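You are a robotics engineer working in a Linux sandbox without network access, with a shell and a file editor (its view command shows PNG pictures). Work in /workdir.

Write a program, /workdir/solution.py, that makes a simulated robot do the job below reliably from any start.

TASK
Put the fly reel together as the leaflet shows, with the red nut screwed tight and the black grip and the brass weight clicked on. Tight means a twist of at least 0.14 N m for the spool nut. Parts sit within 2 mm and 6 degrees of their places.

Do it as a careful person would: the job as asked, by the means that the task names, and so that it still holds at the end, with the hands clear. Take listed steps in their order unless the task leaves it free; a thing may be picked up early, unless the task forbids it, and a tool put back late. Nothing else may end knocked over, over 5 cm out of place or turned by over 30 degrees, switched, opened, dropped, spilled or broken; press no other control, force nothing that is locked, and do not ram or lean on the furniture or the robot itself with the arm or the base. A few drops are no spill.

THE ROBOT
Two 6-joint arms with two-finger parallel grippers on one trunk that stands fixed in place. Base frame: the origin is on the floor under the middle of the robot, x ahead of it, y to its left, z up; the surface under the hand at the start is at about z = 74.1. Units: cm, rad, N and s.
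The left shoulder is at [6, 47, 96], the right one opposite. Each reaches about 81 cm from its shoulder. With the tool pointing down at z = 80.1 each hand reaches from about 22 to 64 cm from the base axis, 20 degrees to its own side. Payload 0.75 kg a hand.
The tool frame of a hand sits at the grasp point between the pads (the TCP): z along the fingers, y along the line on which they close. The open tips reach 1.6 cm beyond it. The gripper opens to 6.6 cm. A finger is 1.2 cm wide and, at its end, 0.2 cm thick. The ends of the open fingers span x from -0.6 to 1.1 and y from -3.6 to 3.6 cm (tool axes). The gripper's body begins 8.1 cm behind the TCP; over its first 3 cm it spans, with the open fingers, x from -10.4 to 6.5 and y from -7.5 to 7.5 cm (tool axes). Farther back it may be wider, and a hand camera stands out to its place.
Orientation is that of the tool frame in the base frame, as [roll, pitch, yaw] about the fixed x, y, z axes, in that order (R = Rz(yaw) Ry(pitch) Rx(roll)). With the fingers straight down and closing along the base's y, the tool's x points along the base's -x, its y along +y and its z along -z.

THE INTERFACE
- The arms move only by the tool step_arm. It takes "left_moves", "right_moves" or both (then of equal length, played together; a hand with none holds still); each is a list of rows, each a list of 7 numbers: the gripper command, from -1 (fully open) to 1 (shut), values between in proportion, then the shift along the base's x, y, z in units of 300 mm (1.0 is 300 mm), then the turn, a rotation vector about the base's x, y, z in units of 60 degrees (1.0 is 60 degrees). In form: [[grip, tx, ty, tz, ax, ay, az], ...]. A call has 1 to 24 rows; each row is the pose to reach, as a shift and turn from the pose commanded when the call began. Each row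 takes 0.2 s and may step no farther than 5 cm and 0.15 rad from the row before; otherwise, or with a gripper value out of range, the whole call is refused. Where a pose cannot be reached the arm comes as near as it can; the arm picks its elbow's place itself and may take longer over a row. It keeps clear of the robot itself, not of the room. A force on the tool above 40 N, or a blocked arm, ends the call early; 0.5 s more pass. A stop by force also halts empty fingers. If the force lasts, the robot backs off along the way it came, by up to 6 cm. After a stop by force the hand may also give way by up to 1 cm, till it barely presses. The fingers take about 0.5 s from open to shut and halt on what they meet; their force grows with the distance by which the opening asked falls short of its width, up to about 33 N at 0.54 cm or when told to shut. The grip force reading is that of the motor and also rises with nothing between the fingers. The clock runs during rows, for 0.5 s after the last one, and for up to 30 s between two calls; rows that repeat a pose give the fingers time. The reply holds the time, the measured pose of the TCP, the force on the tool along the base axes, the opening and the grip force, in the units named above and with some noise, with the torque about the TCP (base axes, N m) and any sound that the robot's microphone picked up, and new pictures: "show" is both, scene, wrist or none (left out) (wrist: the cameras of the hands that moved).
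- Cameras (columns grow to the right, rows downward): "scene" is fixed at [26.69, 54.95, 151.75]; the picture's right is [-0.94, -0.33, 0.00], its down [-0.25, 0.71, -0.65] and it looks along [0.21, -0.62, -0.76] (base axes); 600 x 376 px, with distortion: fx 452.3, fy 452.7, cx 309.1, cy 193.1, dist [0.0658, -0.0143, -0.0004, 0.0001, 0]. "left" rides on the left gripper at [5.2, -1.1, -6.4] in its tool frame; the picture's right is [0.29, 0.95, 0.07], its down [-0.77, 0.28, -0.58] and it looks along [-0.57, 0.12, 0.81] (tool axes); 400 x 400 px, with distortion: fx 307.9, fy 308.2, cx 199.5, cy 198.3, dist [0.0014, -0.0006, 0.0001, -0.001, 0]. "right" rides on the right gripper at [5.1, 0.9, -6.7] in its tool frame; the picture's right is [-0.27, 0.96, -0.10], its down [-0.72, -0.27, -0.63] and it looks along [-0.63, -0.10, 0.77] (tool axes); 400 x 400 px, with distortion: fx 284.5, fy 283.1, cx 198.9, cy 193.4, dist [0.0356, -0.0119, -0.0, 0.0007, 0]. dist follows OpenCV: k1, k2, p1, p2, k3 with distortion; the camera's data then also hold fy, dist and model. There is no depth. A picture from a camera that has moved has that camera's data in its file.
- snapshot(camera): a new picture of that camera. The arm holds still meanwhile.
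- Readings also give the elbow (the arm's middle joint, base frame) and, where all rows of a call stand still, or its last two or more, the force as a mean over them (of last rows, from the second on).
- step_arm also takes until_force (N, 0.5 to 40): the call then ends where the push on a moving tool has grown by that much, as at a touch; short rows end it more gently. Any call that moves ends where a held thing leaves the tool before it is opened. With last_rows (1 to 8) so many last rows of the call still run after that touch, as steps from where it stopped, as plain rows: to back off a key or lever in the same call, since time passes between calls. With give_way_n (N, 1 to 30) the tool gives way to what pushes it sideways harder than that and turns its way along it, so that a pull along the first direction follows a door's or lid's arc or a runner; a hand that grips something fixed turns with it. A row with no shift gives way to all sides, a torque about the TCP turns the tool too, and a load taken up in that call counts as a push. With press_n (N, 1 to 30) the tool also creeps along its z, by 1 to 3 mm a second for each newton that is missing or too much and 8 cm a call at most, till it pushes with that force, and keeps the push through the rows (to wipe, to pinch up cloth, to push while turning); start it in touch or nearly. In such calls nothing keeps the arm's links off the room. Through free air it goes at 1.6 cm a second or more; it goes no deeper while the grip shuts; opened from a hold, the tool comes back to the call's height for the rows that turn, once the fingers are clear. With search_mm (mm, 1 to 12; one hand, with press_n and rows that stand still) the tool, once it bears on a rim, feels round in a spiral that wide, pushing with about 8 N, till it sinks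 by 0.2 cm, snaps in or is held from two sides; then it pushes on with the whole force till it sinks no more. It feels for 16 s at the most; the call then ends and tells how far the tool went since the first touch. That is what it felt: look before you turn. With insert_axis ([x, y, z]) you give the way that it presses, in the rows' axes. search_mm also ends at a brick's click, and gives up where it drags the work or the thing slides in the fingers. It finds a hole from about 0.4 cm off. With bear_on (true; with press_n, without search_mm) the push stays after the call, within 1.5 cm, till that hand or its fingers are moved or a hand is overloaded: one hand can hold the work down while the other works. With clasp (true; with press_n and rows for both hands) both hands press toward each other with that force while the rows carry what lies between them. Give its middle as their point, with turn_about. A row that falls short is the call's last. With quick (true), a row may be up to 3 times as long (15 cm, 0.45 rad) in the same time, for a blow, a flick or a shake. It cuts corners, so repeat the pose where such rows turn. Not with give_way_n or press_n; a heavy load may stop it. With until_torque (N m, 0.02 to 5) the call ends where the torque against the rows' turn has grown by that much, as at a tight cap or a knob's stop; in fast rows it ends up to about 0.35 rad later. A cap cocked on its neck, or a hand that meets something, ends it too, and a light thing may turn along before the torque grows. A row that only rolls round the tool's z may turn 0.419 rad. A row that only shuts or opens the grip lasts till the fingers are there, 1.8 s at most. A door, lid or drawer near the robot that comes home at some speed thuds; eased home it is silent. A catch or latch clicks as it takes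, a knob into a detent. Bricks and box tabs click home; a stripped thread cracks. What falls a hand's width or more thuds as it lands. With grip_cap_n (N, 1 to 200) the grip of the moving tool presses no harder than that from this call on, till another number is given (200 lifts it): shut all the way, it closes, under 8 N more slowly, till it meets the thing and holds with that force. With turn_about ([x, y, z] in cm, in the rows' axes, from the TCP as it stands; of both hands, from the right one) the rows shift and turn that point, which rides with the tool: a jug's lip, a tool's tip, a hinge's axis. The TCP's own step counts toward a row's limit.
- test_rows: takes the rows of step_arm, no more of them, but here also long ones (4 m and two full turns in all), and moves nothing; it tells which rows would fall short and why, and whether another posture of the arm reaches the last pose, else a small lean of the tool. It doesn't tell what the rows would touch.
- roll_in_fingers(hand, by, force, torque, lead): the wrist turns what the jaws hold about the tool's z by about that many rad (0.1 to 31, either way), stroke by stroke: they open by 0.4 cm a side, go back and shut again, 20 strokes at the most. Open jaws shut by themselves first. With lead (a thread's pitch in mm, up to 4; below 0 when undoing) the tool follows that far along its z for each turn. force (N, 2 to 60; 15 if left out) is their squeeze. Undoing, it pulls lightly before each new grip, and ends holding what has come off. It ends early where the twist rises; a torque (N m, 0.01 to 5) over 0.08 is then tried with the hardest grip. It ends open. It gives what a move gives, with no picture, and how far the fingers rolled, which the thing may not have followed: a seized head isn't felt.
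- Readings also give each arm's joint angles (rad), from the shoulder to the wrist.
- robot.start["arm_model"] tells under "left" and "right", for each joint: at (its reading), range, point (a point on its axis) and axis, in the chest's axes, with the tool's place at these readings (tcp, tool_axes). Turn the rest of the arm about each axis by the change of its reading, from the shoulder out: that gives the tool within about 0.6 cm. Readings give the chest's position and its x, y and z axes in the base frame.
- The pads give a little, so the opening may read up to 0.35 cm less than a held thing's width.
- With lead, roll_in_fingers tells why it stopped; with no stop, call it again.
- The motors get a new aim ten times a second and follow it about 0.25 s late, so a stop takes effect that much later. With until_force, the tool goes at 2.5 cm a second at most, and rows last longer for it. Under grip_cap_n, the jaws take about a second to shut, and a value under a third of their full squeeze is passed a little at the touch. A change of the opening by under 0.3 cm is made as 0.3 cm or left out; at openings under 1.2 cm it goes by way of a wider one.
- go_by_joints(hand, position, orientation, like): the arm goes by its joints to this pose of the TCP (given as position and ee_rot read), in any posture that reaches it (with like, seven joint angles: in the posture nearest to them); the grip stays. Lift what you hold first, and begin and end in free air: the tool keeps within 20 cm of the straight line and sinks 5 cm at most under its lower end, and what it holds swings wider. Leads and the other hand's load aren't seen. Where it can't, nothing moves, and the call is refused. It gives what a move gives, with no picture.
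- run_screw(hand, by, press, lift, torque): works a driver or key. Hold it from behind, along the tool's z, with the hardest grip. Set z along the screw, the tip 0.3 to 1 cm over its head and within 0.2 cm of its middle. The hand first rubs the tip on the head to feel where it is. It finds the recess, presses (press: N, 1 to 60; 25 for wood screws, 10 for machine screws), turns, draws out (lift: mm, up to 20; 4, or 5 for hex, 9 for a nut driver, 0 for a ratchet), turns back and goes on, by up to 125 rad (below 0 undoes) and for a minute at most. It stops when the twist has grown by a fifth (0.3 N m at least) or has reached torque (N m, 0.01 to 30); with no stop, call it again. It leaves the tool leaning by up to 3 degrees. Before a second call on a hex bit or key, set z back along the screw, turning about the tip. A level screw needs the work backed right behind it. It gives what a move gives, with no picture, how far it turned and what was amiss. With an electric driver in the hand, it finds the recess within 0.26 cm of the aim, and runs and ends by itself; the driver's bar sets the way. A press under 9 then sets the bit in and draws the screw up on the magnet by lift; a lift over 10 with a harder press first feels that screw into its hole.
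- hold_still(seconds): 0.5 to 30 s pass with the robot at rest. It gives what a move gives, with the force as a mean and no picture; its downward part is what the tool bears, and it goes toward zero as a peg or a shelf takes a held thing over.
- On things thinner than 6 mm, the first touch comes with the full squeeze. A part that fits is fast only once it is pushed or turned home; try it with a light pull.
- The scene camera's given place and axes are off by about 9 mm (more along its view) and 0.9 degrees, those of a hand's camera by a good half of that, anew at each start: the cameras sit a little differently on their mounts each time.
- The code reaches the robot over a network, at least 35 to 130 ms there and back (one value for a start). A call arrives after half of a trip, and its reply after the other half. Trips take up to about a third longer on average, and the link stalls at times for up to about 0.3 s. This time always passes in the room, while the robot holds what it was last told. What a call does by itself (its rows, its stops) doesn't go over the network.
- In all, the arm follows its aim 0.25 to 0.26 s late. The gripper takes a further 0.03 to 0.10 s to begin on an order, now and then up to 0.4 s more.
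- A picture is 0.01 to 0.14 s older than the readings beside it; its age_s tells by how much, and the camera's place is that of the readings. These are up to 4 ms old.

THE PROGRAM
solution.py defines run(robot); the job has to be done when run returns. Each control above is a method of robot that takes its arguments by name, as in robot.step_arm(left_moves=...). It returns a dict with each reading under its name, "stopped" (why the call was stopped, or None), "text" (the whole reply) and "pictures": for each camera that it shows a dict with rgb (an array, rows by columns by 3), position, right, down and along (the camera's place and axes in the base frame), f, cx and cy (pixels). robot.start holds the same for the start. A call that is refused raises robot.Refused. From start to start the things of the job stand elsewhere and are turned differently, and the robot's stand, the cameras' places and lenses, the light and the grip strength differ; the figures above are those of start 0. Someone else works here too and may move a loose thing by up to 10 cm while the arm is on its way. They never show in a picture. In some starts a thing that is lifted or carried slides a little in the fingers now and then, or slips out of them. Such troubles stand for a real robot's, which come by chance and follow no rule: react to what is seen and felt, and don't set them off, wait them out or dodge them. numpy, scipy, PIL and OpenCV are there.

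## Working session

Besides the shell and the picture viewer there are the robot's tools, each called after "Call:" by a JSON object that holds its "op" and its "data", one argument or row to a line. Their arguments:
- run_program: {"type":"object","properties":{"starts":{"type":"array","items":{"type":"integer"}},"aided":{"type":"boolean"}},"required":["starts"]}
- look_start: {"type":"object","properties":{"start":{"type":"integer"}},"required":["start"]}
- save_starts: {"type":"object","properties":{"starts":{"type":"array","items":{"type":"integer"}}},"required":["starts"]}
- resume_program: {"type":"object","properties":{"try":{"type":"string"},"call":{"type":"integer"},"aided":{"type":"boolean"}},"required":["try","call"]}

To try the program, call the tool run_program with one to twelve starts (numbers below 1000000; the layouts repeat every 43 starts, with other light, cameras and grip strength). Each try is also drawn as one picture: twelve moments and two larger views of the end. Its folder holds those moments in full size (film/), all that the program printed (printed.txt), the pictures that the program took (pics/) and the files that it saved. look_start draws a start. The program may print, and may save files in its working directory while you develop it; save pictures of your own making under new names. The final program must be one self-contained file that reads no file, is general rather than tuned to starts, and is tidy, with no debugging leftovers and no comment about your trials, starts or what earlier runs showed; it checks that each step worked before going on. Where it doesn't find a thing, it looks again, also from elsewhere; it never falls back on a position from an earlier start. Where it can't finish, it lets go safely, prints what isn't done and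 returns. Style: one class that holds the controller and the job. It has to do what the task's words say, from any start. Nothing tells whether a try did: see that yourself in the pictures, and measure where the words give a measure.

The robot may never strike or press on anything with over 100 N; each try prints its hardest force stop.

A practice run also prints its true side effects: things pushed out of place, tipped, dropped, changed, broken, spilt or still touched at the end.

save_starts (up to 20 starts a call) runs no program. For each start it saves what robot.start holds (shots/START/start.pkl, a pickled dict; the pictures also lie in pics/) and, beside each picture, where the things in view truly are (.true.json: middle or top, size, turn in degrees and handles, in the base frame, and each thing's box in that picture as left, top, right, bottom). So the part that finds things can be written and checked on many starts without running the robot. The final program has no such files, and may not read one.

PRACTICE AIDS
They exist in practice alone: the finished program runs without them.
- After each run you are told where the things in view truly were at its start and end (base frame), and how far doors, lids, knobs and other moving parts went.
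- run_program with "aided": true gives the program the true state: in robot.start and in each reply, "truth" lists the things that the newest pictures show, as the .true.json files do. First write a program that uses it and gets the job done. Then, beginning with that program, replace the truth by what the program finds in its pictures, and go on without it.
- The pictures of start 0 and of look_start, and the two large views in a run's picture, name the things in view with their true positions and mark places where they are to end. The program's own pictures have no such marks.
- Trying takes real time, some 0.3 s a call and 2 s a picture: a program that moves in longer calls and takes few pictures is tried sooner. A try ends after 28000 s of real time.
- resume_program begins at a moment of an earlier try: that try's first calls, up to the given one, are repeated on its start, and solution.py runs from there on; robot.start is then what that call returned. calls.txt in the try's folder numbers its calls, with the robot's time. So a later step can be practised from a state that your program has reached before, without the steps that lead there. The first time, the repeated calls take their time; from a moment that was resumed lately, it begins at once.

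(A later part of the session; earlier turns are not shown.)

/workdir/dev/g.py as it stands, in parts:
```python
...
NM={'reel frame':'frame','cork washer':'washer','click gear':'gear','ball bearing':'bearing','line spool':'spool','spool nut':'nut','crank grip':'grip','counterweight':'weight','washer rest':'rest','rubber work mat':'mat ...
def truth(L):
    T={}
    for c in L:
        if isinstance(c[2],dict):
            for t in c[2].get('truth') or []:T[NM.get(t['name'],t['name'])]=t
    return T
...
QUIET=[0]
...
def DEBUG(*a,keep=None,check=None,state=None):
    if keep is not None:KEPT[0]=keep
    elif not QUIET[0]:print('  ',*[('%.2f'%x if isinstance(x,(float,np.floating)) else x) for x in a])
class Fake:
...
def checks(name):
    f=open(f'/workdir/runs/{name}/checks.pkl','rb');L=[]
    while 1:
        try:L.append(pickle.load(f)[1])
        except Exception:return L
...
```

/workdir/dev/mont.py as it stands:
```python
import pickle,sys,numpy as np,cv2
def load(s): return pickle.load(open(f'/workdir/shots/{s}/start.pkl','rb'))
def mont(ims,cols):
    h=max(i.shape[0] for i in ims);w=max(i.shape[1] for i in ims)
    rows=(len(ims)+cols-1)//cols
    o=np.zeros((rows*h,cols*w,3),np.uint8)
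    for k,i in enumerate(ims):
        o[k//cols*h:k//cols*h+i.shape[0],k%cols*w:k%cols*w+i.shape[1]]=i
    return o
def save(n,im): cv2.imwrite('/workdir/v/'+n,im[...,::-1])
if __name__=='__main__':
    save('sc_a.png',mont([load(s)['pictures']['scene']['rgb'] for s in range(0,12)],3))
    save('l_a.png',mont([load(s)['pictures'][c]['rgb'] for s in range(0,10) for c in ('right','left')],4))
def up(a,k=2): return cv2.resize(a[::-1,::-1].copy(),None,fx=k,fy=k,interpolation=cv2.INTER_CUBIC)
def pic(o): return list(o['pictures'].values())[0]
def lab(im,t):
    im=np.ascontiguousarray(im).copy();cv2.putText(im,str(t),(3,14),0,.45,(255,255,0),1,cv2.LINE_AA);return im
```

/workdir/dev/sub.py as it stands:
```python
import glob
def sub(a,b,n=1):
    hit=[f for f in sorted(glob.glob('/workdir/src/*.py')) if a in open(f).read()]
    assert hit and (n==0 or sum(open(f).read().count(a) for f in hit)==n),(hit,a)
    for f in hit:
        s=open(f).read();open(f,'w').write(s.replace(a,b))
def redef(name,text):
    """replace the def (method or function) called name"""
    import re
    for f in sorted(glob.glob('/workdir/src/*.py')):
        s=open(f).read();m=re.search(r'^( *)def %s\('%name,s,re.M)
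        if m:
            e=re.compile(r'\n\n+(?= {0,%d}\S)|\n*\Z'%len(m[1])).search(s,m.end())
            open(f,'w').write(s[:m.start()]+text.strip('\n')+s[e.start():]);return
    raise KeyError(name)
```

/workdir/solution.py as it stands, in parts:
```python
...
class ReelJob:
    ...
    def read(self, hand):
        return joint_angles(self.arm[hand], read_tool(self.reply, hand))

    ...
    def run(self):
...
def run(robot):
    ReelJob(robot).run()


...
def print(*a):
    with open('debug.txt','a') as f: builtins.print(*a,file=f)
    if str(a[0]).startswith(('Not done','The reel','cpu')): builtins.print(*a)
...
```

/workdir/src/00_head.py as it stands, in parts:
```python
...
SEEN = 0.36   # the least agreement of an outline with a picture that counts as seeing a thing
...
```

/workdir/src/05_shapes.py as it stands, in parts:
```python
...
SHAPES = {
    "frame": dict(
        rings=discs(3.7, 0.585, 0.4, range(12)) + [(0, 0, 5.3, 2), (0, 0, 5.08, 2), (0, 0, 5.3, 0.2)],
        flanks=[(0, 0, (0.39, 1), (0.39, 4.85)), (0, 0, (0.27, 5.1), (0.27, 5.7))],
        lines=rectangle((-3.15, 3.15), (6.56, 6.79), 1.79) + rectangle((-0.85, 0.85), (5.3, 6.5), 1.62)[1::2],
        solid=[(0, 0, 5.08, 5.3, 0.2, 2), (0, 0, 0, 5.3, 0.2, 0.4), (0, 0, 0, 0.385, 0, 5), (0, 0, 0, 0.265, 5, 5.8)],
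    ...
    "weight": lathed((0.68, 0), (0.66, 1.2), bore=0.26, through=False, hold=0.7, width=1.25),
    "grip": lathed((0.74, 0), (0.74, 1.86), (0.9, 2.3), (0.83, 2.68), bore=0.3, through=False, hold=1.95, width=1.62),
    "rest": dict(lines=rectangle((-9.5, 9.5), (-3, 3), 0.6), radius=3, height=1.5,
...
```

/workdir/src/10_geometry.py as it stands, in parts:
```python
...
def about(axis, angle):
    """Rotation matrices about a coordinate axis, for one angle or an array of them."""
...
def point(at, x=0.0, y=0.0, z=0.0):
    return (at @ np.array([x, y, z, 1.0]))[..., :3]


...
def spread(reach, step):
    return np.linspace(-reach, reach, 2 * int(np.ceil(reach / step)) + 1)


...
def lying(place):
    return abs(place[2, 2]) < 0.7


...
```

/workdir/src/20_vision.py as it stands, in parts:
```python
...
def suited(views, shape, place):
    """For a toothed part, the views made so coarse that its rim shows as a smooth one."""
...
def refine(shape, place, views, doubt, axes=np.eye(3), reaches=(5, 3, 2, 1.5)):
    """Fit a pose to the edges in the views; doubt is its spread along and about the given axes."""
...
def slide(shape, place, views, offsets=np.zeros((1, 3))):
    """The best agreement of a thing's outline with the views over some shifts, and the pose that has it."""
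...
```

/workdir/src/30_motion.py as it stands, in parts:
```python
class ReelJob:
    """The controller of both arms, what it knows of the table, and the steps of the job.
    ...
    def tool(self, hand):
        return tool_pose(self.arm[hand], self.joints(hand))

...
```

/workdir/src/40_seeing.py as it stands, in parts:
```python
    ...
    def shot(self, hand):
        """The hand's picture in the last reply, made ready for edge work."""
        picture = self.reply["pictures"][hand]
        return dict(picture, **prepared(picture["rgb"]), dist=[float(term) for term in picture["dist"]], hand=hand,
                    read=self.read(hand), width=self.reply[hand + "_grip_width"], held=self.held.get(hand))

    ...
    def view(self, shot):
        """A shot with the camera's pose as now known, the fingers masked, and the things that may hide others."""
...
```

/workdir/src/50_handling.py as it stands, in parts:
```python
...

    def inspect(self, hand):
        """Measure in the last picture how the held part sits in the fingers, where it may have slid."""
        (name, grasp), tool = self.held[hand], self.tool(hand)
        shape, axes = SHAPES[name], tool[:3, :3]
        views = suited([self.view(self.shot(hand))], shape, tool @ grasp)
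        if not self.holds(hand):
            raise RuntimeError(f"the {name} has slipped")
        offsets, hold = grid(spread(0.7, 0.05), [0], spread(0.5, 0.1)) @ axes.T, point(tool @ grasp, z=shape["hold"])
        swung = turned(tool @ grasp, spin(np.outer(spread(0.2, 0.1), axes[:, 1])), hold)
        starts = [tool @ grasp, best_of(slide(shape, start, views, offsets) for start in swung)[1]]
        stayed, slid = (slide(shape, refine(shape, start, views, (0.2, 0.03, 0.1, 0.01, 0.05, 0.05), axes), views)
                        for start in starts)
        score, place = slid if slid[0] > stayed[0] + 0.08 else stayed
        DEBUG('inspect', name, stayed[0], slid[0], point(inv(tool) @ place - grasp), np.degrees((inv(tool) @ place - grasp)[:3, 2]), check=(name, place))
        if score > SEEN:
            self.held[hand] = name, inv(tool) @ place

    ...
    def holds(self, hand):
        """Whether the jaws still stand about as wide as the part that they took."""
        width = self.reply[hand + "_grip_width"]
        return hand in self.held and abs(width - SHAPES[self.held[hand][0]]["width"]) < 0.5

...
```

```bash
cd /workdir && for r in runs/024_* runs/025_*; do echo $r; grep -A1 " grasp " $r/debug.txt | grep inspect | sed 's/| TRUE//; s/inspect //' | cut -c1-120; done
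```

```text
runs/024_start0
53 frame 0.85 0.85 [ 0.07 -0.02  0.01] [ 0.21  0.06 -0.05]  frame [ 0.37  0.38 -0.15] tilt 0/0 dyaw 0
75 washer 0.79 0.78 [ 0.01 -0.01 -0.02] [-0.49 -0.08  0.  ]  washer [ 0.37  0.41 -0.05] tilt 1/0
109 gear 0.66 0.64 [ 0.03  0.   -0.02] [ 0.62 -0.    0.  ]  gear [0.53 0.4  0.01] tilt 1/0
142 bearing 0.78 0.80 [-0.04 -0.02  0.11] [-0.51  0.03  0.  ]  bearing [0.41 0.47 0.  ] tilt 1/1
196 spool 0.84 0.84 [0.01 0.03 0.04] [-0.26 -0.25 -0.03]  spool [ 0.36  0.42 -0.05] tilt 0/0 dyaw 1
226 nut 0.67 0.68 [-0.03  0.01  0.06] [-0.97  0.02  0.61]  nut [ 0.15  0.28 -0.05] tilt 1/1
396 grip 0.81 0.91 [-0.01  0.02  0.2 ] [-5.35 -0.87  5.96]  grip [ 0.55  0.55 -0.3 ] tilt 8/1
417 grip 0.59 0.60 [-0.09  0.02 -0.05] [ 0.13 -0.02  0.  ]  grip [ 0.35  0.29 -0.18] tilt 1/1
442 weight 0.74 0.79 [-0.02  0.01  0.03] [-1.43 -0.01  0.02]  weight [ 0.4   0.44 -0.12] tilt 1/0
460 weight 0.85 0.86 [ 0.07 -0.01  0.03] [-2.    0.01 -0.21]  weight [ 0.27  0.28 -0.01] tilt 2/1
476 weight 0.80 0.82 [-0.02 -0.   -0.  ] [-1.68 -0.01  0.03]  weight [ 0.38  0.43 -0.11] tilt 2/0
runs/024_start5
53 frame 0.86 0.86 [-0.01  0.   -0.  ] [ 0.09 -0.09  0.  ]  frame [ 0.34 -0.1  -0.13] tilt 0/0 dyaw -0
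73 washer 0.69 0.68 [-0.   -0.01 -0.06] [-0.15 -0.24  0.03]  washer [ 0.41 -0.18 -0.15] tilt 0/0
109 gear 0.86 0.88 [ 0.01 -0.   -0.01] [ 0.94 -0.03 -0.2 ]  gear [ 0.27 -0.01 -0.08] tilt 1/0
144 bearing 0.84 0.84 [ 0.01 -0.01 -0.05] [ 0.44 -0.07  0.  ]  bearing [ 0.36 -0.11 -0.08] tilt 0/0
163 bearing 0.59 0.63 [ 0.   -0.    0.12] [-2.43 -0.11  0.05]  bearing [ 0.4  -0.17 -0.39] tilt 2/0
236 spool 0.84 0.84 [ 0.02 -0.    0.01] [-0.12 -0.31  0.  ]  spool [ 0.3  -0.16 -0.06] tilt 0/0 dyaw -1
418 grip 0.85 0.64 [ 0.05 -0.12 -0.04] [-0.22  2.97  0.32]  grip [ 0.16 -0.2  -0.19] tilt 3/3
435 grip 0.51 0.51 [-0.04  0.02 -0.05] [ 1.02 -0.22  0.01]  grip [ 0.31 -0.11 -0.15] tilt 1/1
459 weight 0.63 0.74 [ 0.02 -0.01 -0.12] [2.55 0.04 0.06]  weight [ 0.43 -0.05 -0.01] tilt 3/0
runs/025_start10
58 frame 0.79 0.79 [0.01 0.03 0.  ] [-0.16 -0.18  0.  ]  frame [ 0.06  0.17 -0.14] tilt 0/0 dyaw 0
78 washer 0.83 0.83 [ 0.03 -0.02  0.  ] [-0.33  0.07 -0.  ]  washer [ 0.12  0.25 -0.08] tilt 0/0
113 gear 0.68 0.72 [ 0.07 -0.   -0.02] [ 1.01 -0.    0.01]  gear [0.21 0.16 0.07] tilt 1/0
167 bearing 0.65 0.66 [ 0.01 -0.03  0.11] [-1.25 -0.05  0.02]  bearing [0.17 0.09 0.09] tilt 1/0
344 spool 0.84 0.84 [ 0.05  0.01 -0.02] [-0.18  0.1  -0.02]  spool [-0.01  0.2   0.01] tilt 0/0 dyaw 1
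564 grip 0.56 0.70 [0.43 0.   0.16] [-8.48 -0.71 -6.83]  grip [-0.06  0.16  0.15] tilt 10/1
579 grip 0.59 0.61 [-0.02  0.   -0.02] [ 0.58 -0.02  0.  ]  grip [ 0.11  0.26 -0.19] tilt 1/1
606 weight 0.74 0.77 [-0.05 -0.01  0.01] [1.85 0.07 0.43]  weight [0.07 0.11 0.06] tilt 2/0
625 weight 0.78 0.79 [-0.13 -0.02  0.02] [-0.13 -0.01  0.  ]  weight [ 0.11  0.11 -0.  ] tilt 0/1
runs/025_start14
53 frame 0.79 0.79 [-0.01  0.01  0.  ] [ 0.2   0.11 -0.  ]  frame [ 0.08  0.48 -0.21] tilt 0/0 dyaw 0
74 washer 0.75 0.75 [ 0.03  0.   -0.04] [-0.95  0.17  0.  ]  washer [ 0.08  0.41 -0.15] tilt 1/0
109 gear 0.68 0.64 [ 0.05 -0.   -0.03] [ 1.4  -0.    0.01]  gear [ 0.04  0.41 -0.16] tilt 1/0
143 bearing 0.75 0.75 [ 0.03  0.01 -0.05] [-0.04  0.37 -0.03]  bearing [-0.04  0.57 -0.22] tilt 0/0
164 bearing 0.68 0.77 [ 0.08 -0.   -0.24] [-0.12  0.01 -0.  ]  bearing [ 0.15  0.45 -0.13] tilt 0/0
218 spool 0.75 0.75 [ 0.08  0.03 -0.  ] [-0.25 -0.04 -0.06]  spool [ 0.11  0.37 -0.15] tilt 0/1 dyaw 1
256 nut 0.53 0.61 [-0.09  0.01  0.3 ] [-0.56  0.08  0.44]  nut [-0.11  0.39 -0.22] tilt 1/0
448 grip 0.91 0.91 [ 0.02 -0.05  0.03] [ 0.57  1.45 -0.52]  grip [-0.13  0.44 -0.21] tilt 2/3
466 grip 0.61 0.61 [-0.03 -0.    0.01] [0.92 0.04 0.01]  grip [ 0.08  0.41 -0.16] tilt 1/1
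492 weight 0.74 0.80 [0.02 0.01 0.01] [-1.99 -0.01  0.03]  weight [ 0.12  0.42 -0.08] tilt 2/1
512 weight 0.77 0.78 [-0.11  0.01 -0.05] [ 1.52 -0.04  0.02]  weight [ 0.05  0.48 -0.19] tilt 2/0
runs/025_start17
54 washer 0.77 0.71 [ 0.08 -0.01 -0.11] [-0.18  0.12 -0.  ]  washer [ 0.19 -0.18  0.11] tilt 1/0
90 gear 0.69 0.72 [ 0.1  -0.   -0.03] [ 1.46 -0.01  0.02]  gear [ 0.22 -0.22  0.06] tilt 2/0
126 bearing 0.70 0.75 [ 0.11  0.   -0.01] [-5.87  0.03  0.29]  bearing [ 0.06 -0.18 -0.  ] tilt 6/0
195 spool 0.81 0.81 [-0.01  0.01 -0.01] [-0.13  0.22 -0.01]  spool [ 0.17 -0.22  0.15] tilt 0/1 dyaw -0
230 nut 0.48 0.47 [-0.01 -0.01  0.04] [-1.4   0.11 -0.3 ]  nut [ 0.23 -0.29  0.06] tilt 2/0
421 grip 0.50 0.52 [-0.08  0.01 -0.02] [ 0.02 -0.2   0.1 ]  grip [ 0.26 -0.03  0.22] tilt 90/92
440 grip 0.69 0.62 [ 0.04  0.09 -0.02] [ 0.07 -2.81  0.06]  grip [ 0.16 -0.17  0.15] tilt 90/90
458 grip 0.69 0.71 [-0.04 -0.06  0.02] [0.02 1.56 0.03]  grip [ 0.16 -0.11  0.07] tilt 90/89
477 grip 0.24 0.24 [-0.01 -0.01  0.04] [ 0.02  0.47 -1.52]  grip [ 0.19 -0.26  0.06] tilt 89/90
497 grip 0.73 0.73 [ 0.   -0.07  0.01] [0.03 1.94 0.02]  grip [ 0.19 -0.09  0.03] tilt 90/89
522 grip 0.70 0.67 [-0.01  0.03 -0.07] [ 0.01 -0.88  0.22]  grip [ 0.23 -0.08  0.03] tilt 90/90
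541 grip 0.72 0.72 [-0.04 -0.02 -0.02] [ 0.    0.57 -0.07]  grip [ 0.24 -0.09  0.11] tilt 90/89
559 grip 0.76 0.76 [ 0.    0.01 -0.02] [ 0.02 -0.48 -0.14]  grip [ 0.16 -0.15  0.03] tilt 90/89
580 grip 0.72 0.66 [-0.09 -0.09  0.03] [ 0.06  2.6  -0.65]  grip [ 0.21 -0.09  0.09] tilt 89/89
599 grip 0.59 0.73 [-0.13 -0.04  0.02] [ 0.02  1.39 -0.31]  grip [ 0.25 -0.08 -0.01] tilt 90/90
623 grip 0.73 0.90 [ 0.08  0.04 -0.09] [-0.48 -1.65 -3.3 ]  grip [ 0.27 -0.13  0.18] tilt 87/89
641 grip 0.71 0.71 [-0.01 -0.    0.02] [ 0.   -0.16  0.12]  grip [ 0.15 -0.1   0.13] tilt 90/90
658 grip 0.89 0.89 [-0.    0.    0.04] [-0.3  -0.57 -2.24]  grip [ 0.19 -0.12  0.09] tilt 88/90
677 grip 0.90 0.83 [-0.    0.04 -0.  ] [-0.23 -1.54 -1.58]  grip [ 0.25 -0.07  0.09] tilt 88/90
695 grip 0.68 0.67 [ 0.02  0.06 -0.04] [ 0.03 -1.83 -0.11]  grip [ 0.18 -0.17  0.06] tilt 90/89
720 grip 0.70 0.63 [ 0.03  0.09 -0.04] [ 0.06 -2.68  0.19]  grip [ 0.21 -0.14  0.1 ] tilt 91/90
739 grip 0.79 0.90 [ 0.09  0.02 -0.06] [-0.53 -1.02 -3.7 ]  grip [ 0.18 -0.11  0.1 ] tilt 86/89
757 grip 0.66 0.65 [-0.03  0.05 -0.01] [ 0.03 -1.74  0.06]  grip [ 0.23 -0.09  0.22] tilt 90/90
776 grip 0.72 0.72 [-0.    0.03 -0.05] [ 0.01 -0.85  0.37]  grip [ 0.16 -0.15  0.12] tilt 91/90
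794 grip 0.72 0.72 [-0.02  0.01 -0.03] [ 0.01 -0.51  0.55]  grip [ 0.21 -0.19  0.06] tilt 91/90
820 grip 0.77 0.77 [-0.03  0.01 -0.01] [-0.02 -0.75 -0.01]  grip [ 0.23 -0.2  -0.01] tilt 1/1
838 grip 0.56 0.64 [-0.23 -0.01  0.48] [-5.27  0.23  0.29]  grip [ 0.43 -0.2  -0.52] tilt 6/2
runs/025_start22
57 frame 0.85 0.85 [ 0.06 -0.01  0.02] [-0.13  0.17 -0.  ]  frame [-0.14  0.16 -0.23] tilt 0/0 dyaw -0
80 washer 0.12 0.75 [-0.27  0.01 -0.  ] [ 3.   -0.09  0.11]  washer [-0.01  0.18 -0.2 ] tilt 3/0
116 gear 0.84 0.82 [ 0.02 -0.   -0.03] [0.76 0.   0.01]  gear [-0.14  0.1  -0.06] tilt 1/0
152 bearing 0.85 0.83 [-0.06  0.01  0.04] [ 0.49 -0.13 -0.23]  bearing [ 0.05  0.16 -0.12] tilt 0/0
172 bearing 0.77 0.77 [-0.08  0.   -0.  ] [ 0.12 -0.   -0.  ]  bearing [-0.11  0.22 -0.11] tilt 0/0
227 spool 0.86 0.86 [-0.   -0.01 -0.01] [-0.07  0.15  0.  ]  spool [-0.13  0.22 -0.04] tilt 0/0 dyaw 0
459 grip 0.64 0.66 [ 0.02 -0.02  0.  ] [0.02 0.57 0.94]  grip [-0.07  0.2  -0.22] tilt 91/91
482 grip 0.70 0.79 [ 0.18 -0.    0.36] [-8.2  -0.06 -6.74]  grip [ 0.27  0.13 -0.59] tilt 10/1
501 grip 0.63 0.58 [-0.01 -0.04 -0.05] [0.01 0.31 0.  ]  grip [-0.02  0.14 -0.3 ] tilt 0/1
528 weight 0.75 0.81 [0.02 0.01 0.05] [-2.78  0.06 -0.89]  weight [-0.09  0.11 -0.3 ] tilt 3/1
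548 weight 0.85 0.83 [ 0.03 -0.01 -0.05] [-2.14  0.04  0.04]  weight [-0.09  0.15 -0.27] tilt 3/1
runs/025_start28
55 washer 0.81 0.81 [ 0.01 -0.01  0.05] [-0.52  0.17  0.  ]  washer [ 0.52 -0.04 -0.14] tilt 1/0
92 gear 0.62 0.69 [ 0.06  0.   -0.03] [0.91 0.01 0.01]  gear [ 0.69 -0.11  0.09] tilt 1/0
127 bearing 0.70 0.70 [-0.01 -0.01 -0.  ] [ 0.19 -0.04  0.07]  bearing [ 0.63 -0.15 -0.16] tilt 0/0
148 bearing 0.72 0.72 [-0.04 -0.01  0.03] [-0.12  0.04 -0.  ]  bearing [ 0.54 -0.06 -0.01] tilt 0/0
197 spool 0.80 0.80 [-0.13  0.03  0.04] [ 0.1  -0.35 -0.04]  spool [ 0.49 -0.18 -0.03] tilt 1/0 dyaw -1
231 nut 0.61 0.61 [ 0.    0.01 -0.02] [-0.51 -0.02  0.12]  nut [ 0.48 -0.03 -0.04] tilt 1/0
460 grip 0.77 0.82 [-0.04  0.01  0.01] [ 0.23 -0.74  0.23]  grip [ 0.37  0.01 -0.16] tilt 1/2
477 grip 0.58 0.57 [ 0.03  0.02 -0.02] [ 0.14 -0.14  0.  ]  grip [ 0.47 -0.19  0.04] tilt 1/2
504 weight 0.79 0.82 [-0.05  0.01  0.03] [1.58 0.05 0.03]  weight [0.51 0.01 0.04] tilt 2/1
521 weight 0.79 0.79 [ 0.14  0.   -0.01] [-1.93 -0.05  0.01]  weight [ 0.59 -0.06 -0.15] tilt 1/0
runs/025_start7
58 frame 0.86 0.86 [-0.1  -0.01  0.  ] [1.06 0.21 0.13]  frame [-0.05 -0.12 -0.17] tilt 1/1 dyaw -1
79 washer 0.53 0.77 [-0.16 -0.    0.03] [ 0.17  0.21 -0.04]  washer [-0.04 -0.08 -0.19] tilt 0/0
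113 gear 0.63 0.74 [-0.22  0.    0.47] [11.5  -0.01  2.52]  gear [-0.11 -0.11 -0.46] tilt 12/0
151 bearing 0.72 0.74 [ 0.03 -0.01 -0.1 ] [ 0.27 -0.03  0.03]  bearing [-0.17 -0.06 -0.07] tilt 0/0
170 bearing 0.53 0.77 [-0.01  0.01  0.13] [-0.03  0.06 -0.  ]  bearing [-0.01 -0.12 -0.05] tilt 1/1
223 spool 0.87 0.87 [ 0.01 -0.03 -0.01] [-0.06  0.56  0.  ]  spool [ 0.01 -0.1   0.03] tilt 0/1 dyaw -1
254 nut 0.48 0.47 [-0.03 -0.01  0.01] [1.01 0.29 0.48]  nut [-0.23 -0.32 -0.29] tilt 1/0
438 grip 0.64 0.60 [-0.09  0.05 -0.02] [ 0.02 -1.53 -0.29]  grip [ 0.04 -0.07 -0.18] tilt 90/90
516 grip 0.65 0.71 [-0.01  0.05 -0.03] [-0.05 -1.39  0.6 ]  grip [ 0.07 -0.12 -0.09] tilt 90/90
536 grip 0.57 0.81 [0.38 0.   0.12] [-8.95 -0.12 -7.12]  grip [-0.05 -0.25 -0.02] tilt 11/2
554 grip 0.66 0.66 [ 0.02 -0.02 -0.06] [-0.72  0.06  0.01]  grip [ 0.01 -0.1  -0.29] tilt 2/2
581 weight 0.77 0.79 [-0.    0.01  0.01] [-1.14  0.02  0.  ]  weight [ 0.02 -0.06  0.01] tilt 1/0
```

```bash
cd /workdir/dev && timeout 560 python dims.py 024_start0,024_start5,025_start7,025_start10,025_start14,025_start22,025_start28 grip nut weight
```

```text
grip r 0.740>0.741(0.002)  h1 1.860>1.865(0.004)  r2 0.900>0.904(0.002)  h2 2.300>2.309(0.005)  top 0.830>0.840(0.002)  h 2.680>2.649(0.005) res 0.27 34
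nut r 1.300>1.305(0.003)  h1 1.220>1.226(0.009)  top 1.090>1.056(0.005)  h 1.390>1.396(0.010) res 0.26 22
weight r 0.680>0.682(0.003)  top 0.660>0.658(0.002)  h 1.200>1.196(0.014) res 0.29 26
```

```bash
cd /workdir && cp -r src old/src_ctx6 && cd dev && cat > replay.py <<'E'
# replay a run's own solution.py against its log, dumping the job's state at each picture
import sys,os,pickle,copy
def log(name):
    f=open(f'/workdir/runs/{name}/log.pkl','rb');L=[]
    while 1:
        try:L.append(pickle.load(f))
        except Exception:return L
for r in sys.argv[1:]:
    L=log(r);src=open(f'/workdir/runs/{r}/solution.py').read().split('# ---- DEV ONLY')[0]
    G={'DEBUG':lambda *a,**k:None,'print':lambda *a:None};exec(src,G)
    f=open(f'/workdir/runs/{r}/states.pkl','wb')
    class R:
        start=L[0][2];n=0
        class Refused(Exception):pass
        def __getattr__(s,name):
            def call(**k):
                s.n+=1;e=L[s.n];assert e[0]==name and e[1].get('show')==k.get('show'),(s.n,e[0],name)
                if isinstance(e[2],str):raise s.Refused(e[2])
                if e[2].get('pictures'):pickle.dump((s.n,{a:b for a,b in j.__dict__.items() if a not in('robot','reply','sightings')}),f)
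                return e[2]
            return call
    rb=R();j=G['ReelJob'](rb)
    try:j.run()
    except AssertionError as e:print(r,'desync',e)
    print(r,rb.n,len(L));f.close()
E
export OMP_NUM_THREADS=1 OPENBLAS_NUM_THREADS=1
(python replay.py 025_start7 025_start10 025_start14 024_start0 > /tmp/r1.txt 2>&1 &) ; timeout 570 python replay.py 025_start17 025_start22 025_start28 024_start5; cat /tmp/r1.txt
```

```text
025_start17 928 929
025_start22 597 598
025_start28 551 552
024_start5 496 497
025_start7 613 614
025_start10 703 704
025_start14 585 586
024_start0 512 513
```

```bash
cd /workdir/dev && cat >> g.py <<'E'
def states(name):
    f=open(f'/workdir/runs/{name}/states.pkl','rb');S={}
    while 1:
        try:n,d=pickle.load(f);S[n]=d
        except Exception:return S
def at(L,S,n):
    import copy
    j=ReelJob(Fake(L));j.__dict__.update(copy.deepcopy(S[n]));j.shapes={**j.shapes,**SHAPES};j.reply=L[n][2];return j
def true_err(L,n,name,P):
    for m in range(n,max(n-4,0),-1):
        for t in (L[m][2].get('truth') if isinstance(L[m][2],dict) else None) or []:
            if NM.get(t['name'])==name:return point(P,0,.75*(name=='frame'),SHAPES[name]['height']/2)-t['centre'],t
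    return None,None
RUNS=['024_start0','024_start5']+['025_start%d'%s for s in (7,10,14,17,22,28)]
E
cat > i0.py <<'E'
from g import *
D=[]
for r in sys.argv[1:] or RUNS:
    L=log(r);S=states(r);C=checks(r)
    ref=[(c['n'],true_err(L,c['n'],c['name'],c['place'])[0],c['name']) for c in C if c['what']==['track'] and c['name'] in('frame','spool')]
    ref=[x for x in ref if x[1] is not None];med=np.median([x[1] for x in ref if x[2]=='frame'],0)
    for c in C:
        if c['what']!=['inspect']:continue
        n=c['n'];off=med.copy()
        for m,e,_ in ref:
            if m==n and norm(e-med)<.4:off[:2]=e[:2]
        o=dict(L[n][2]);D.append(dict(run=r,n=n,L={0:L[0],**{m:L[m] if m==n else (0,0,0) for m in range(n-4,n+1)}},S={n:S[n]},off=off,first='line_up' not in L[n][3]))
pickle.dump(D,open('/tmp/insp.pkl','wb'));print(len(D))
E
cat > i1.py <<'E'
from g import *
QUIET[0]=1
D=pickle.load(open('/tmp/insp.pkl','rb'));R={}
for d in D:
    if not d['first']:continue
    j=at(d['L'],d['S'],d['n']);hand=list(j.held)[0];name,g0=j.held[hand];T=j.tool(hand)
    j.inspect(hand);g=j.held[hand][1]
    e0,t=true_err(d['L'],d['n'],name,T@g0);e1,_=true_err(d['L'],d['n'],name,T@g)
    if e0 is None:continue
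    e0,e1=[(e-d['off'])@T[:3,:3] for e in(e0,e1)];tilt=np.degrees(np.arccos((T@g)[2,2]))
    k=name+('-lying' if lying(T@g) else '-lean' if T[2,2]>-.95 else '')
    R.setdefault(k,[]).append(np.r_[e0,e1,tilt-t['tilt']])
    if len(sys.argv)>1 or abs(e1[0])>.2 or abs(e0[0])>.2 or abs(tilt-t['tilt'])>4:print(d['run'],d['n'],k,e0,e1,'tilt %.0f/%d'%(tilt,t['tilt']))
for k,v in sorted(R.items()):v=np.array(v);print('%-14s %2d'%(k,len(v)),'mean',v.mean(0),'rms',(v**2).mean(0)**.5)
E
python i0.py && python i1.py
```

```text
170
024_start0 109 gear [ 0.18  0.   -0.1 ] [ 0.22  0.01 -0.12] tilt 1/0
024_start0 396 grip-lean [ 0.08  0.01 -0.02] [-0.06  0.    0.32] tilt 8/1
025_start7 79 washer [0.25 0.1  0.02] [0.09 0.1  0.05] tilt 0/0
025_start7 113 gear [ 0.13 -0.04 -0.14] [-0.04 -0.04  0.34] tilt 12/0
025_start7 254 nut-lean [-0.21 -0.12  0.06] [-0.23 -0.12  0.08] tilt 1/0
025_start7 536 grip-lean [-0.07 -0.06 -0.  ] [ 0.1  -0.06 -0.05] tilt 11/2
025_start10 564 grip-lean [ 0.07 -0.   -0.09] [ 0.31 -0.02 -0.09] tilt 10/1
025_start14 279 nut [-0.03  0.02 -0.02] [ 0.04  0.01 -0.34] tilt 11/0
025_start17 126 bearing [-0.12 -0.01  0.04] [-0.07 -0.01  0.03] tilt 6/0
025_start17 838 grip [0.05 0.12 0.07] [-0.3   0.12  0.56] tilt 6/2
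025_start17 854 grip [-0.32  0.08  0.49] [-0.31  0.08  0.47] tilt 1/6
025_start17 872 grip [-0.34  0.13  0.44] [-0.28  0.13  0.42] tilt 2/4
025_start17 893 grip [-0.43  0.16  0.48] [-0.41  0.15  0.47] tilt 0/5
025_start22 80 washer [ 0.37 -0.05  0.02] [ 0.11 -0.04  0.02] tilt 3/0
025_start22 482 grip-lean [0.03 0.01 0.36] [0.01 0.01 0.57] tilt 10/1
bearing        12 mean [ 0.03 -0.   -0.08  0.03 -0.01 -0.07  0.75] rms [0.09 0.06 0.16 0.07 0.06 0.13 1.93]
bearing-lean    3 mean [ 0.04 -0.02 -0.07  0.03 -0.02 -0.07  0.36] rms [0.13 0.08 0.12 0.09 0.09 0.12 0.36]
frame           6 mean [-0.02 -0.01  0.   -0.01 -0.01  0.01  0.24] rms [0.07 0.05 0.04 0.03 0.03 0.05 0.3 ]
gear            8 mean [ 0.06 -0.   -0.11  0.08 -0.   -0.07  2.54] rms [0.1  0.05 0.12 0.12 0.05 0.18 4.47]
grip           11 mean [-0.08  0.05  0.17 -0.11  0.05  0.19 -1.12] rms [0.2  0.09 0.27 0.2  0.09 0.3  2.55]
grip-lean       8 mean [0.01 0.02 0.03 0.04 0.   0.09 4.01] rms [0.07 0.08 0.16 0.13 0.08 0.25 6.16]
grip-lying     23 mean [-0.01  0.01 -0.03 -0.02  0.01 -0.06 -0.02] rms [0.09 0.09 0.08 0.09 0.08 0.09 1.22]
nut            10 mean [ 0.02  0.02 -0.03  0.03  0.02 -0.06  1.41] rms [0.09 0.05 0.11 0.06 0.04 0.14 3.48]
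nut-lean        3 mean [ 0.06 -0.04 -0.21  0.01 -0.04 -0.08  0.7 ] rms [0.2  0.07 0.3  0.17 0.07 0.14 0.76]
spool           7 mean [-0.04 -0.01 -0.12 -0.02 -0.01 -0.12 -0.13] rms [0.06 0.06 0.12 0.04 0.06 0.13 0.52]
spool-lean      1 mean [ 0.15 -0.04 -0.16  0.02 -0.02 -0.12  0.63] rms [0.15 0.04 0.16 0.02 0.02 0.12 0.63]
washer          8 mean [ 0.06  0.   -0.01  0.03 -0.   -0.03  0.87] rms [0.16 0.05 0.05 0.06 0.05 0.06 1.3 ]
weight         12 mean [ 0.02  0.02 -0.07  0.01  0.02 -0.08  1.22] rms [0.11 0.05 0.13 0.09 0.05 0.12 1.42]
weight-lean     1 mean [-0.02  0.08  0.07 -0.02  0.09  0.11  1.89] rms [0.02 0.08 0.07 0.02 0.09 0.11 1.89]
```

```bash
cd /workdir/dev && cat > /tmp/e.py <<'E'
import sys;sys.path.insert(0,'/workdir/dev')
from sub import *
redef('inspect','''
    def inspect(self, hand):
        """Measure in the last picture how the held part sits in the fingers, where it may have slid."""
        (name, grasp), tool = self.held[hand], self.tool(hand)
        if not self.holds(hand):
            raise RuntimeError(f"the {name} has slipped")
        shape, known, axes = SHAPES[name], tool @ grasp, tool[:3, :3] @ about(1, -0.6)  # z along the line of sight
        views = suited([self.view(self.shot(hand))], shape, known)
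        starts = known, slide(shape, known, views, np.outer(spread(0.8, 0.04), axes[:, 0]))[1]
        stayed, slid = (slide(shape, refine(shape, start, views, (0.2, 0.03, 0.05, 0.01, 0.012, 0.01), axes), views)
                        for start in starts)
        score, place = slid if slid[0] > stayed[0] + 0.1 else stayed
        DEBUG('inspect', name, stayed[0], slid[0], point(inv(tool) @ place - grasp), np.degrees((inv(tool) @ place - grasp)[:3, 2]), check=(name, place))
        if score > SEEN:
            self.held[hand] = name, inv(tool) @ place
''')
sub('(0.9, 2.3), (0.83, 2.68)','(0.9, 2.31), (0.84, 2.65)')
E
python /tmp/e.py; python i1.py
```

```text
024_start0 109 gear [ 0.18  0.   -0.1 ] [ 0.21  0.   -0.09] tilt 0/0
025_start7 79 washer [0.25 0.1  0.02] [0.11 0.09 0.  ] tilt 1/0
025_start7 254 nut-lean [-0.21 -0.12  0.06] [-0.22 -0.12  0.07] tilt 0/0
025_start17 854 grip [-0.32  0.08  0.51] [-0.32  0.08  0.5 ] tilt 0/6
025_start17 872 grip [-0.34  0.13  0.46] [-0.34  0.13  0.46] tilt 1/4
025_start17 893 grip [-0.42  0.16  0.49] [-0.43  0.15  0.48] tilt 1/5
025_start22 80 washer [ 0.37 -0.05  0.02] [ 0.13 -0.04 -0.09] tilt 1/0
bearing        12 mean [ 0.03 -0.   -0.08  0.03 -0.01 -0.08 -0.19] rms [0.09 0.06 0.16 0.08 0.06 0.13 0.64]
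bearing-lean    3 mean [ 0.04 -0.02 -0.07  0.04 -0.01 -0.08  0.15] rms [0.13 0.08 0.12 0.11 0.09 0.12 0.2 ]
frame           6 mean [-0.02 -0.01  0.   -0.01 -0.01  0.01  0.21] rms [0.07 0.05 0.04 0.03 0.03 0.04 0.26]
gear            8 mean [ 0.06 -0.   -0.11  0.08 -0.   -0.1   0.34] rms [0.1  0.05 0.12 0.12 0.05 0.12 0.39]
grip           11 mean [-0.08  0.05  0.18 -0.1   0.05  0.16 -1.87] rms [0.2  0.09 0.28 0.2  0.09 0.27 2.51]
grip-lean       8 mean [ 0.01  0.02  0.04 -0.01 -0.    0.01 -1.26] rms [0.07 0.08 0.16 0.08 0.09 0.13 1.58]
grip-lying     23 mean [ 0.    0.01 -0.03 -0.02  0.02 -0.05  0.4 ] rms [0.09 0.09 0.08 0.08 0.08 0.08 0.84]
nut            10 mean [ 0.02  0.02 -0.03  0.02  0.01 -0.04  0.15] rms [0.09 0.05 0.11 0.07 0.04 0.1  0.4 ]
nut-lean        3 mean [ 0.06 -0.04 -0.21  0.05 -0.03 -0.19 -0.01] rms [0.2  0.07 0.3  0.19 0.08 0.28 0.27]
spool           7 mean [-0.04 -0.01 -0.12 -0.02 -0.01 -0.12 -0.13] rms [0.06 0.06 0.12 0.04 0.06 0.13 0.51]
spool-lean      1 mean [ 0.15 -0.04 -0.16  0.03 -0.02 -0.13  0.66] rms [0.15 0.04 0.16 0.03 0.02 0.13 0.66]
washer          8 mean [ 0.06  0.   -0.01  0.03 -0.   -0.04  0.47] rms [0.16 0.05 0.05 0.07 0.05 0.06 0.53]
weight         12 mean [ 0.02  0.02 -0.07  0.01  0.02 -0.08 -0.1 ] rms [0.11 0.05 0.13 0.1  0.05 0.13 0.47]
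weight-lean     1 mean [-0.02  0.08  0.07  0.02  0.08  0.08 -0.99] rms [0.02 0.08 0.07 0.02 0.08 0.08 0.99]
```

```bash
cd /workdir && for p in washer gear bearing spool nut grip weight; do grep -h " gauge $p" runs/024_*/debug.txt runs/025_*/debug.txt | sed 's/| TRUE//; s/gauge //' | cut -c1-130; done; cd dev; python - <<'E'
from g import *
T=truth(log('025_start28'))
for k,t in T.items():print(k,t)
E
```

```text
100 washer 0.89 [-0.04 -0.01 -0.  ] [0.21 0.2 ] 0.00  washer [ 0.32  0.37 -0.13] tilt 0/0
99 washer 0.89 [-0.01 -0.01  0.03] [1.06 0.11] 0.00  washer [ 0.36 -0.14 -0.08] tilt 1/0
104 washer 0.86 [-0.03 -0.   -0.04] [0.81 0.32] 0.00  washer [ 0.14  0.24 -0.22] tilt 1/0
100 washer 0.88 [-0.01  0.01  0.01] [2.03 0.26] 0.00  washer [ 0.03  0.4  -0.18] tilt 2/0
81 washer 0.85 [ 0.03 -0.   -0.02] [0.18 0.22] 0.00  washer [ 0.09 -0.23  0.07] tilt 0/0
108 washer 0.89 [0.02 0.04 0.01] [2.22 1.06] 0.00  washer [-0.13  0.18 -0.22] tilt 2/0
82 washer 0.89 [-0.01 -0.05 -0.03] [ 0.31 -0.33] 0.00  washer [ 0.51 -0.11 -0.25] tilt 0/0
104 washer 0.88 [ 0.05  0.01 -0.  ] [ 0.15 -0.15] 0.00  washer [-0.01 -0.11 -0.14] tilt 0/0
134 gear 0.67 [-0.01  0.06  0.07] [1.48 2.16] 0.00  gear [ 0.35  0.45 -0.08] tilt 3/0
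135 gear 0.73 [ 0.    0.02 -0.08] [-0.56  0.79] 0.00  gear [ 0.26 -0.09 -0.27] tilt 1/0
137 gear 0.65 [ 0.02  0.09 -0.  ] [1.74 2.59] 0.00  gear [ 0.15  0.22 -0.08] tilt 3/0
133 gear 0.64 [0.02 0.1  0.08] [1.27 1.36] 0.00  gear [ 0.08  0.51 -0.12] tilt 2/0
115 gear 0.72 [-0.02  0.07  0.04] [0.67 1.21] 0.00  gear [ 0.15 -0.09  0.13] tilt 1/0
140 gear 0.77 [ 0.01 -0.04  0.12] [-0.1  -0.84] 0.00  gear [-0.15  0.13 -0.01] tilt 1/0
116 gear 0.42 [0.03 0.06 0.06] [1.21 1.31] 0.00  gear [ 0.5  -0.06 -0.05] tilt 2/0
137 gear 0.61 [ 0.07  0.04 -0.07] [0.5  2.48] 0.00  gear [-0.01 -0.21 -0.24] tilt 3/0
169 bearing 0.74 [-0.12 -0.17 -0.23] [ 1.97 -0.96] 0.00  bearing [ 0.25  0.4  -0.36] tilt 2/0
182 bearing 0.75 [-0.04 -0.04 -0.  ] [1.   0.23] 0.00  bearing [ 0.38  0.38 -0.16] tilt 1/0
188 bearing 0.60 [-0.   -0.03  0.03] [0.17 1.08] 0.00  bearing [ 0.35 -0.13 -0.1 ] tilt 1/1
203 bearing 0.58 [ 0.02 -0.02  0.01] [-0.61  1.07] 0.00  bearing [ 0.37 -0.13 -0.13] tilt 1/0
222 bearing 0.77 [-0.02  0.04  4.04] [5.56 5.22] 0.00  bearing [-0.01  0.27 -0.1 ] tilt 8/11
245 bearing 0.88 [-0.07 -0.01  3.59] [-1.54  2.23] 0.00  bearing [ 0.14  0.25 -0.09] tilt 3/2
267 bearing 0.87 [-0.07 -0.04  3.59] [-0.16 -0.33] 0.00  bearing [ 0.14  0.22 -0.05] tilt 0/1
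290 bearing 0.86 [-0.03 -0.01  3.56] [-1.2   0.66] 0.00  bearing [ 0.13  0.15 -0.05] tilt 1/1
321 bearing 0.75 [ 0.01 -0.07 -0.04] [1.92 1.07] 0.00  bearing [ 0.05  0.16 -0.06] tilt 2/0
334 bearing 0.70 [ 0.02 -0.04 -0.06] [0.64 0.9 ] 0.00  bearing [ 0.06  0.15 -0.11] tilt 1/0
179 bearing 0.80 [-0.03 -0.    3.43] [-1.11  0.33] 0.00  bearing [ 0.04  0.48 -0.23] tilt 1/1
204 bearing 0.73 [-0.03 -0.02 -0.02] [ 0.2  -0.39] 0.00  bearing [-0.    0.45 -0.21] tilt 0/0
153 bearing 0.77 [ 0.04 -0.01  3.63] [ 4.46 -7.66] 0.00  bearing [ 0.11 -0.17  0.05] tilt 9/9
182 bearing 0.72 [0.   0.02 0.01] [0.62 0.52] 0.00  bearing [ 0.09 -0.19  0.15] tilt 1/0
193 bearing 0.75 [ 0.06 -0.01  1.89] [-0.39  0.5 ] 0.00  bearing [-0.07  0.16 -0.24] tilt 1/0
216 bearing 0.59 [ 0.05 -0.01 -0.01] [-0.08  0.51] 0.00  bearing [-0.09  0.18 -0.24] tilt 1/0
173 bearing 0.73 [ 0.02 -0.18 -0.19] [1.39 0.45] 0.00  bearing [ 0.43 -0.18 -0.22] tilt 1/0
187 bearing 0.75 [-0.02 -0.03 -0.01] [0.7  0.99] 0.00  bearing [ 0.51 -0.14 -0.15] tilt 1/0
186 bearing 0.73 [-0.03 -0.01  3.12] [-0.76 -3.08] 0.00  bearing [-0.06 -0.11 -0.08] tilt 3/4
210 bearing 0.59 [ 0.03 -0.01 -0.02] [-0.5   0.53] 0.00  bearing [-0.05 -0.13 -0.12] tilt 1/0
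218 spool 0.84 [-0.04 -0.03  0.08] [0.06 0.07] 0.00  spool [0.35 0.44 0.05] tilt 0/0 dyaw 0
259 spool 0.83 [-0.03 -0.04  0.14] [-0.02  0.07] 0.00  spool [ 0.35 -0.11 -0.1 ] tilt 0/0 dyaw -1
367 spool 0.86 [-0.07  0.03  0.06] [-0.21 -0.01] 0.00  spool [-0.04  0.17 -0.  ] tilt 0/0 dyaw 0
240 spool 0.76 [-0.05 -0.04  0.37] [-0.12 -0.03] 0.00  spool [ 0.05  0.44 -0.05] tilt 0/0 dyaw 0
246 spool 0.80 [0.02 0.03 0.07] [-0.23 -0.12] 0.00  spool [ 0.09  0.43 -0.15] tilt 0/0 dyaw 0
218 spool 0.76 [0.02 0.03 0.09] [ 0.09 -0.29] 0.00  spool [ 0.07 -0.15  0.24] tilt 0/0 dyaw -0
249 spool 0.90 [ 0.06 -0.02  0.12] [-0.01 -0.13] 0.00  spool [-0.05  0.21 -0.17] tilt 0/0 dyaw 0
221 spool 0.87 [-0.01 -0.01  0.15] [-0.15 -0.16] 0.00  spool [ 0.5  -0.11 -0.17] tilt 0/0 dyaw -0
245 spool 0.87 [0.01 0.02 0.09] [ 0.23 -0.03] 0.00  spool [ 0.02 -0.14 -0.02] tilt 0/0 dyaw -1
271 nut 0.57 [-0.03  0.01  0.42] [-0.59 -0.83] 0.00  nut [ 0.44  0.41 -0.04] tilt 1/0
383 nut 0.61 [ 0.03 -0.02 -0.15] [ 0.03 -0.14] 0.00  nut [ 0.41  0.34 -0.19] tilt 0/0
295 nut 0.53 [ 0.02 -0.01  0.35] [-0.46  0.69] 0.00  nut [ 0.37 -0.19 -0.24] tilt 1/0
406 nut 0.58 [ 0.01 -0.03 -0.17] [-0.59 -0.83] 0.00  nut [ 0.32 -0.14 -0.23] tilt 1/0
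403 nut 0.55 [-0.02  0.02  0.37] [-0.55 -0.4 ] 0.00  nut [ 0.12  0.21 -0.12] tilt 1/0
533 nut 0.57 [ 0.06  0.   -0.14] [2.76 0.51] 0.00  nut [ 0.07  0.16 -0.16] tilt 3/0
308 nut 0.56 [-0.02  0.01  0.36] [-0.32 -0.15] 0.00  nut [ 0.05  0.42 -0.19] tilt 0/0
435 nut 0.55 [ 0.   -0.02 -0.18] [-0.2  -0.13] 0.00  nut [ 0.05  0.46 -0.3 ] tilt 0/0
280 nut 0.51 [0.06 0.03 0.34] [-0.54 -0.13] 0.00  nut [ 0.16 -0.23  0.06] tilt 1/0
410 nut 0.63 [-0.05  0.03 -0.13] [-1.27 -0.35] 0.00  nut [ 0.18 -0.22  0.07] tilt 1/0
259 nut 0.21 [-0.27 -0.02 -0.23] [ 0.44 -0.66] 0.50  nut [-3.19 -9.59  4.75] tilt 1/0
320 nut 0.55 [-0.03  0.03  0.38] [-1.    0.99] 0.00  nut [-0.09  0.24 -0.24] tilt 1/0
449 nut 0.55 [ 0.04  0.09 -0.2 ] [-1.22  0.55] 0.00  nut [-0.09  0.23 -0.26] tilt 1/0
253 nut 0.20 [-0.34  0.29  0.6 ] [-1.44 -2.54] 0.51  nut [ 4.33 10.3   5.66] tilt 3/0
314 nut 0.63 [ 0.03 -0.01  0.38] [-1.53 -0.5 ] 0.00  nut [ 0.57 -0.11 -0.23] tilt 2/0
448 nut 0.59 [-0.02 -0.   -0.15] [-1.23 -1.4 ] 0.00  nut [ 0.55 -0.04 -0.09] tilt 2/0
298 nut 0.55 [ 0.01 -0.04  0.38] [1.54 1.11] 0.00  nut [-0.04 -0.13 -0.16] tilt 2/0
425 nut 0.54 [-0.05 -0.04 -0.17] [0.48 0.15] 0.00  nut [-0.08 -0.15 -0.18] tilt 1/0
433 grip 0.67 [ 0.01 -0.01 -0.06] [0.19 0.02] 0.00  grip [ 0.41  0.38 -0.05] tilt 0/1
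451 grip 0.67 [-0.    0.   -0.07] [ 0.04 -0.6 ] 0.00  grip [ 0.34 -0.12 -0.09] tilt 1/1
551 grip 0.05 [ 0.   -0.01 -0.24] [-0.73  1.74] 0.00  grip [ 4.04 -2.76  4.02] tilt 2/86
596 grip 0.65 [ 0.03 -0.    0.01] [-1.07 -0.58] 0.00  grip [ 0.09  0.19 -0.1 ] tilt 1/1
482 grip 0.54 [-0.06  0.07 -0.17] [-2.03 -1.55] 0.00  grip [ 0.08  0.48 -0.36] tilt 3/0
512 grip 0.35 [ 0.09 -0.01  0.14] [-2.48  1.62] 0.00  grip [ 2.9  -8.44  4.64] tilt 3/85
614 grip 0.36 [0.02 0.01 0.02] [-3.43  1.48] 0.00  grip [ 2.95 -8.43  4.51] tilt 4/85
710 grip 0.13 [ 0.04 -0.   -0.24] [-1.82  0.09] 0.00  grip [ 2.99 -8.37  4.15] tilt 2/85
809 grip 0.13 [-0.07 -0.01 -0.48] [0.04 1.05] 0.00  grip [ -0.56 -10.33   3.99] tilt 1/85
909 grip 0.39 [ 0.16 -0.16  0.51] [-1.16  0.43] 0.00  grip [ -3.31 -11.22   4.39] tilt 1/0
924 grip 0.23 [-0.21 -0.05 -0.35] [-0.93 -0.55] 0.00  grip [ -2.89 -11.21   3.52] tilt 1/0
517 grip 0.67 [ 0.    0.   -0.02] [ 0.58 -0.43] 0.00  grip [-0.04  0.19 -0.13] tilt 1/0
494 grip 0.65 [ 0.01 -0.01 -0.06] [0.78 0.59] 0.00  grip [ 0.46 -0.12 -0.09] tilt 1/0
462 grip 0.38 [-0.02  0.01 -0.09] [0.35 1.95] 0.00  grip [  5.55 -11.82   4.06] tilt 2/85
476 grip 0.19 [-0.02  0.1  -0.32] [ 1.55 -1.89] 0.00  grip [  5.67 -11.95   3.92] tilt 2/85
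482 grip 0.34 [-0.03 -0.02  0.04] [-2.75  1.36] 0.00  grip [  5.47 -11.82   4.4 ] tilt 3/85
571 grip 0.75 [-0.01  0.02 -0.05] [ 0.35 -0.17] 0.00  grip [-0.03 -0.13 -0.04] tilt 0/0
491 weight 0.69 [ 0.02 -0.05  0.1 ] [1.79 0.93] 0.00  weight [ 0.3   0.34 -0.07] tilt 2/1
508 weight 0.73 [ 0.01 -0.05 -0.13] [0.01 0.85] 0.00  weight [ 0.33  0.41 -0.1 ] tilt 1/2
473 weight 0.59 [ 0.06 -0.05  0.06] [2.92 1.93] 0.00  weight [ 0.29 -0.13 -0.09] tilt 3/1
492 weight 0.72 [-0.02 -0.08 -0.02] [0.43 0.4 ] 0.00  weight [ 0.3  -0.1  -0.12] tilt 1/1
641 weight 0.70 [0.06 0.02 0.1 ] [2.83 1.36] 0.00  weight [ 0.02  0.17 -0.02] tilt 3/1
658 weight 0.69 [ 0.07 -0.01 -0.01] [2.47 1.02] 0.00  weight [ 0.07  0.14 -0.04] tilt 3/1
530 weight 0.49 [ 0.06 -0.   -0.03] [ 1.89 -0.77] 0.00  weight [-0.04  0.46 -0.24] tilt 2/1
547 weight 0.52 [ 0.01 -0.06 -0.14] [ 1.76 -0.35] 0.00  weight [-0.09  0.4  -0.27] tilt 2/1
560 weight 0.61 [-0.02 -0.03 -0.07] [ 2.04 -0.58] 0.00  weight [-0.15  0.24 -0.26] tilt 2/0
534 weight 0.66 [ 0.03 -0.04 -0.05] [2.58 1.35] 0.00  weight [ 0.58 -0.17 -0.14] tilt 3/0
596 weight 0.66 [-0.03 -0.1  -0.03] [2.81 0.22] 0.00  weight [-0.07 -0.06 -0.02] tilt 3/1
frame {'name': 'reel frame', 'centre': [40.8, 7.7, 77.2], 'size': [10.6, 12.1, 5.8], 'yaw': -91.0, 'tilt': 0, 'foot_top_z': [74.3, 80.1]}
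washer {'name': 'cork washer', 'centre': [40.1, 7.7, 74.9], 'size': [4.6, 4.4, 0.4], 'yaw': 100.0, 'tilt': 0, 'foot_top_z': [74.7, 75.1]}
gear {'name': 'click gear', 'centre': [40.1, 7.7, 75.3], 'size': [3.7, 3.5, 0.5], 'yaw': 93.0, 'tilt': 0, 'foot_top_z': [75.1, 75.6]}
bearing {'name': 'ball bearing', 'centre': [40.1, 7.8, 76.2], 'size': [1.8, 1.7, 1.2], 'yaw': -144.0, 'tilt': 0, 'foot_top_z': [75.6, 76.8]}
spool {'name': 'line spool', 'centre': [40.2, 7.8, 77.7], 'size': [9.4, 9.4, 4.2], 'yaw': -89.0, 'tilt': 0, 'foot_top_z': [75.6, 79.9]}
nut {'name': 'spool nut', 'centre': [40.1, 7.7, 80.0], 'size': [2.7, 2.7, 1.4], 'yaw': 93.0, 'tilt': 0, 'foot_top_z': [79.3, 80.7]}
grip {'name': 'crank grip', 'centre': [40.2, 4.2, 79.5], 'size': [1.8, 1.8, 2.7], 'yaw': 80.0, 'tilt': 0, 'foot_top_z': [78.1, 80.8]}
weight {'name': 'counterweight', 'centre': [40.1, 11.4, 78.7], 'size': [1.4, 1.4, 1.2], 'yaw': -42.0, 'tilt': 0, 'foot_top_z': [78.1, 79.3]}
rest {'name': 'washer rest', 'centre': [38.0, 25.5, 75.0], 'size': [6.0, 19.0, 1.5], 'yaw': 87.0, 'tilt': 0, 'foot_top_z': [74.3, 75.8]}
mat {'name': 'rubber work mat', 'centre': [39.3, 6.8, 74.1], 'size': [54.0, 26.0, 0.3], 'yaw': -85.0, 'tilt': 0, 'foot_top_z': [74.0, 74.3]}
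leaflet {'name': 'fly reel leaflet', 'centre': [65.1, 26.4, 87.3], 'size': [42.0, 19.3, 26.5], 'yaw': -92.0, 'tilt': 0, 'foot_top_z': [74.0, 100.5]}
camp lantern {'name': 'camp lantern', 'centre': [62.7, -72.1, 97.4], 'size': [9.2, 9.2, 18.8], 'yaw': -114.0, 'tilt': 0, 'foot_top_z': [88.0, 106.8], 'handles': [[62.7, -72.1, 106.3]]}
```

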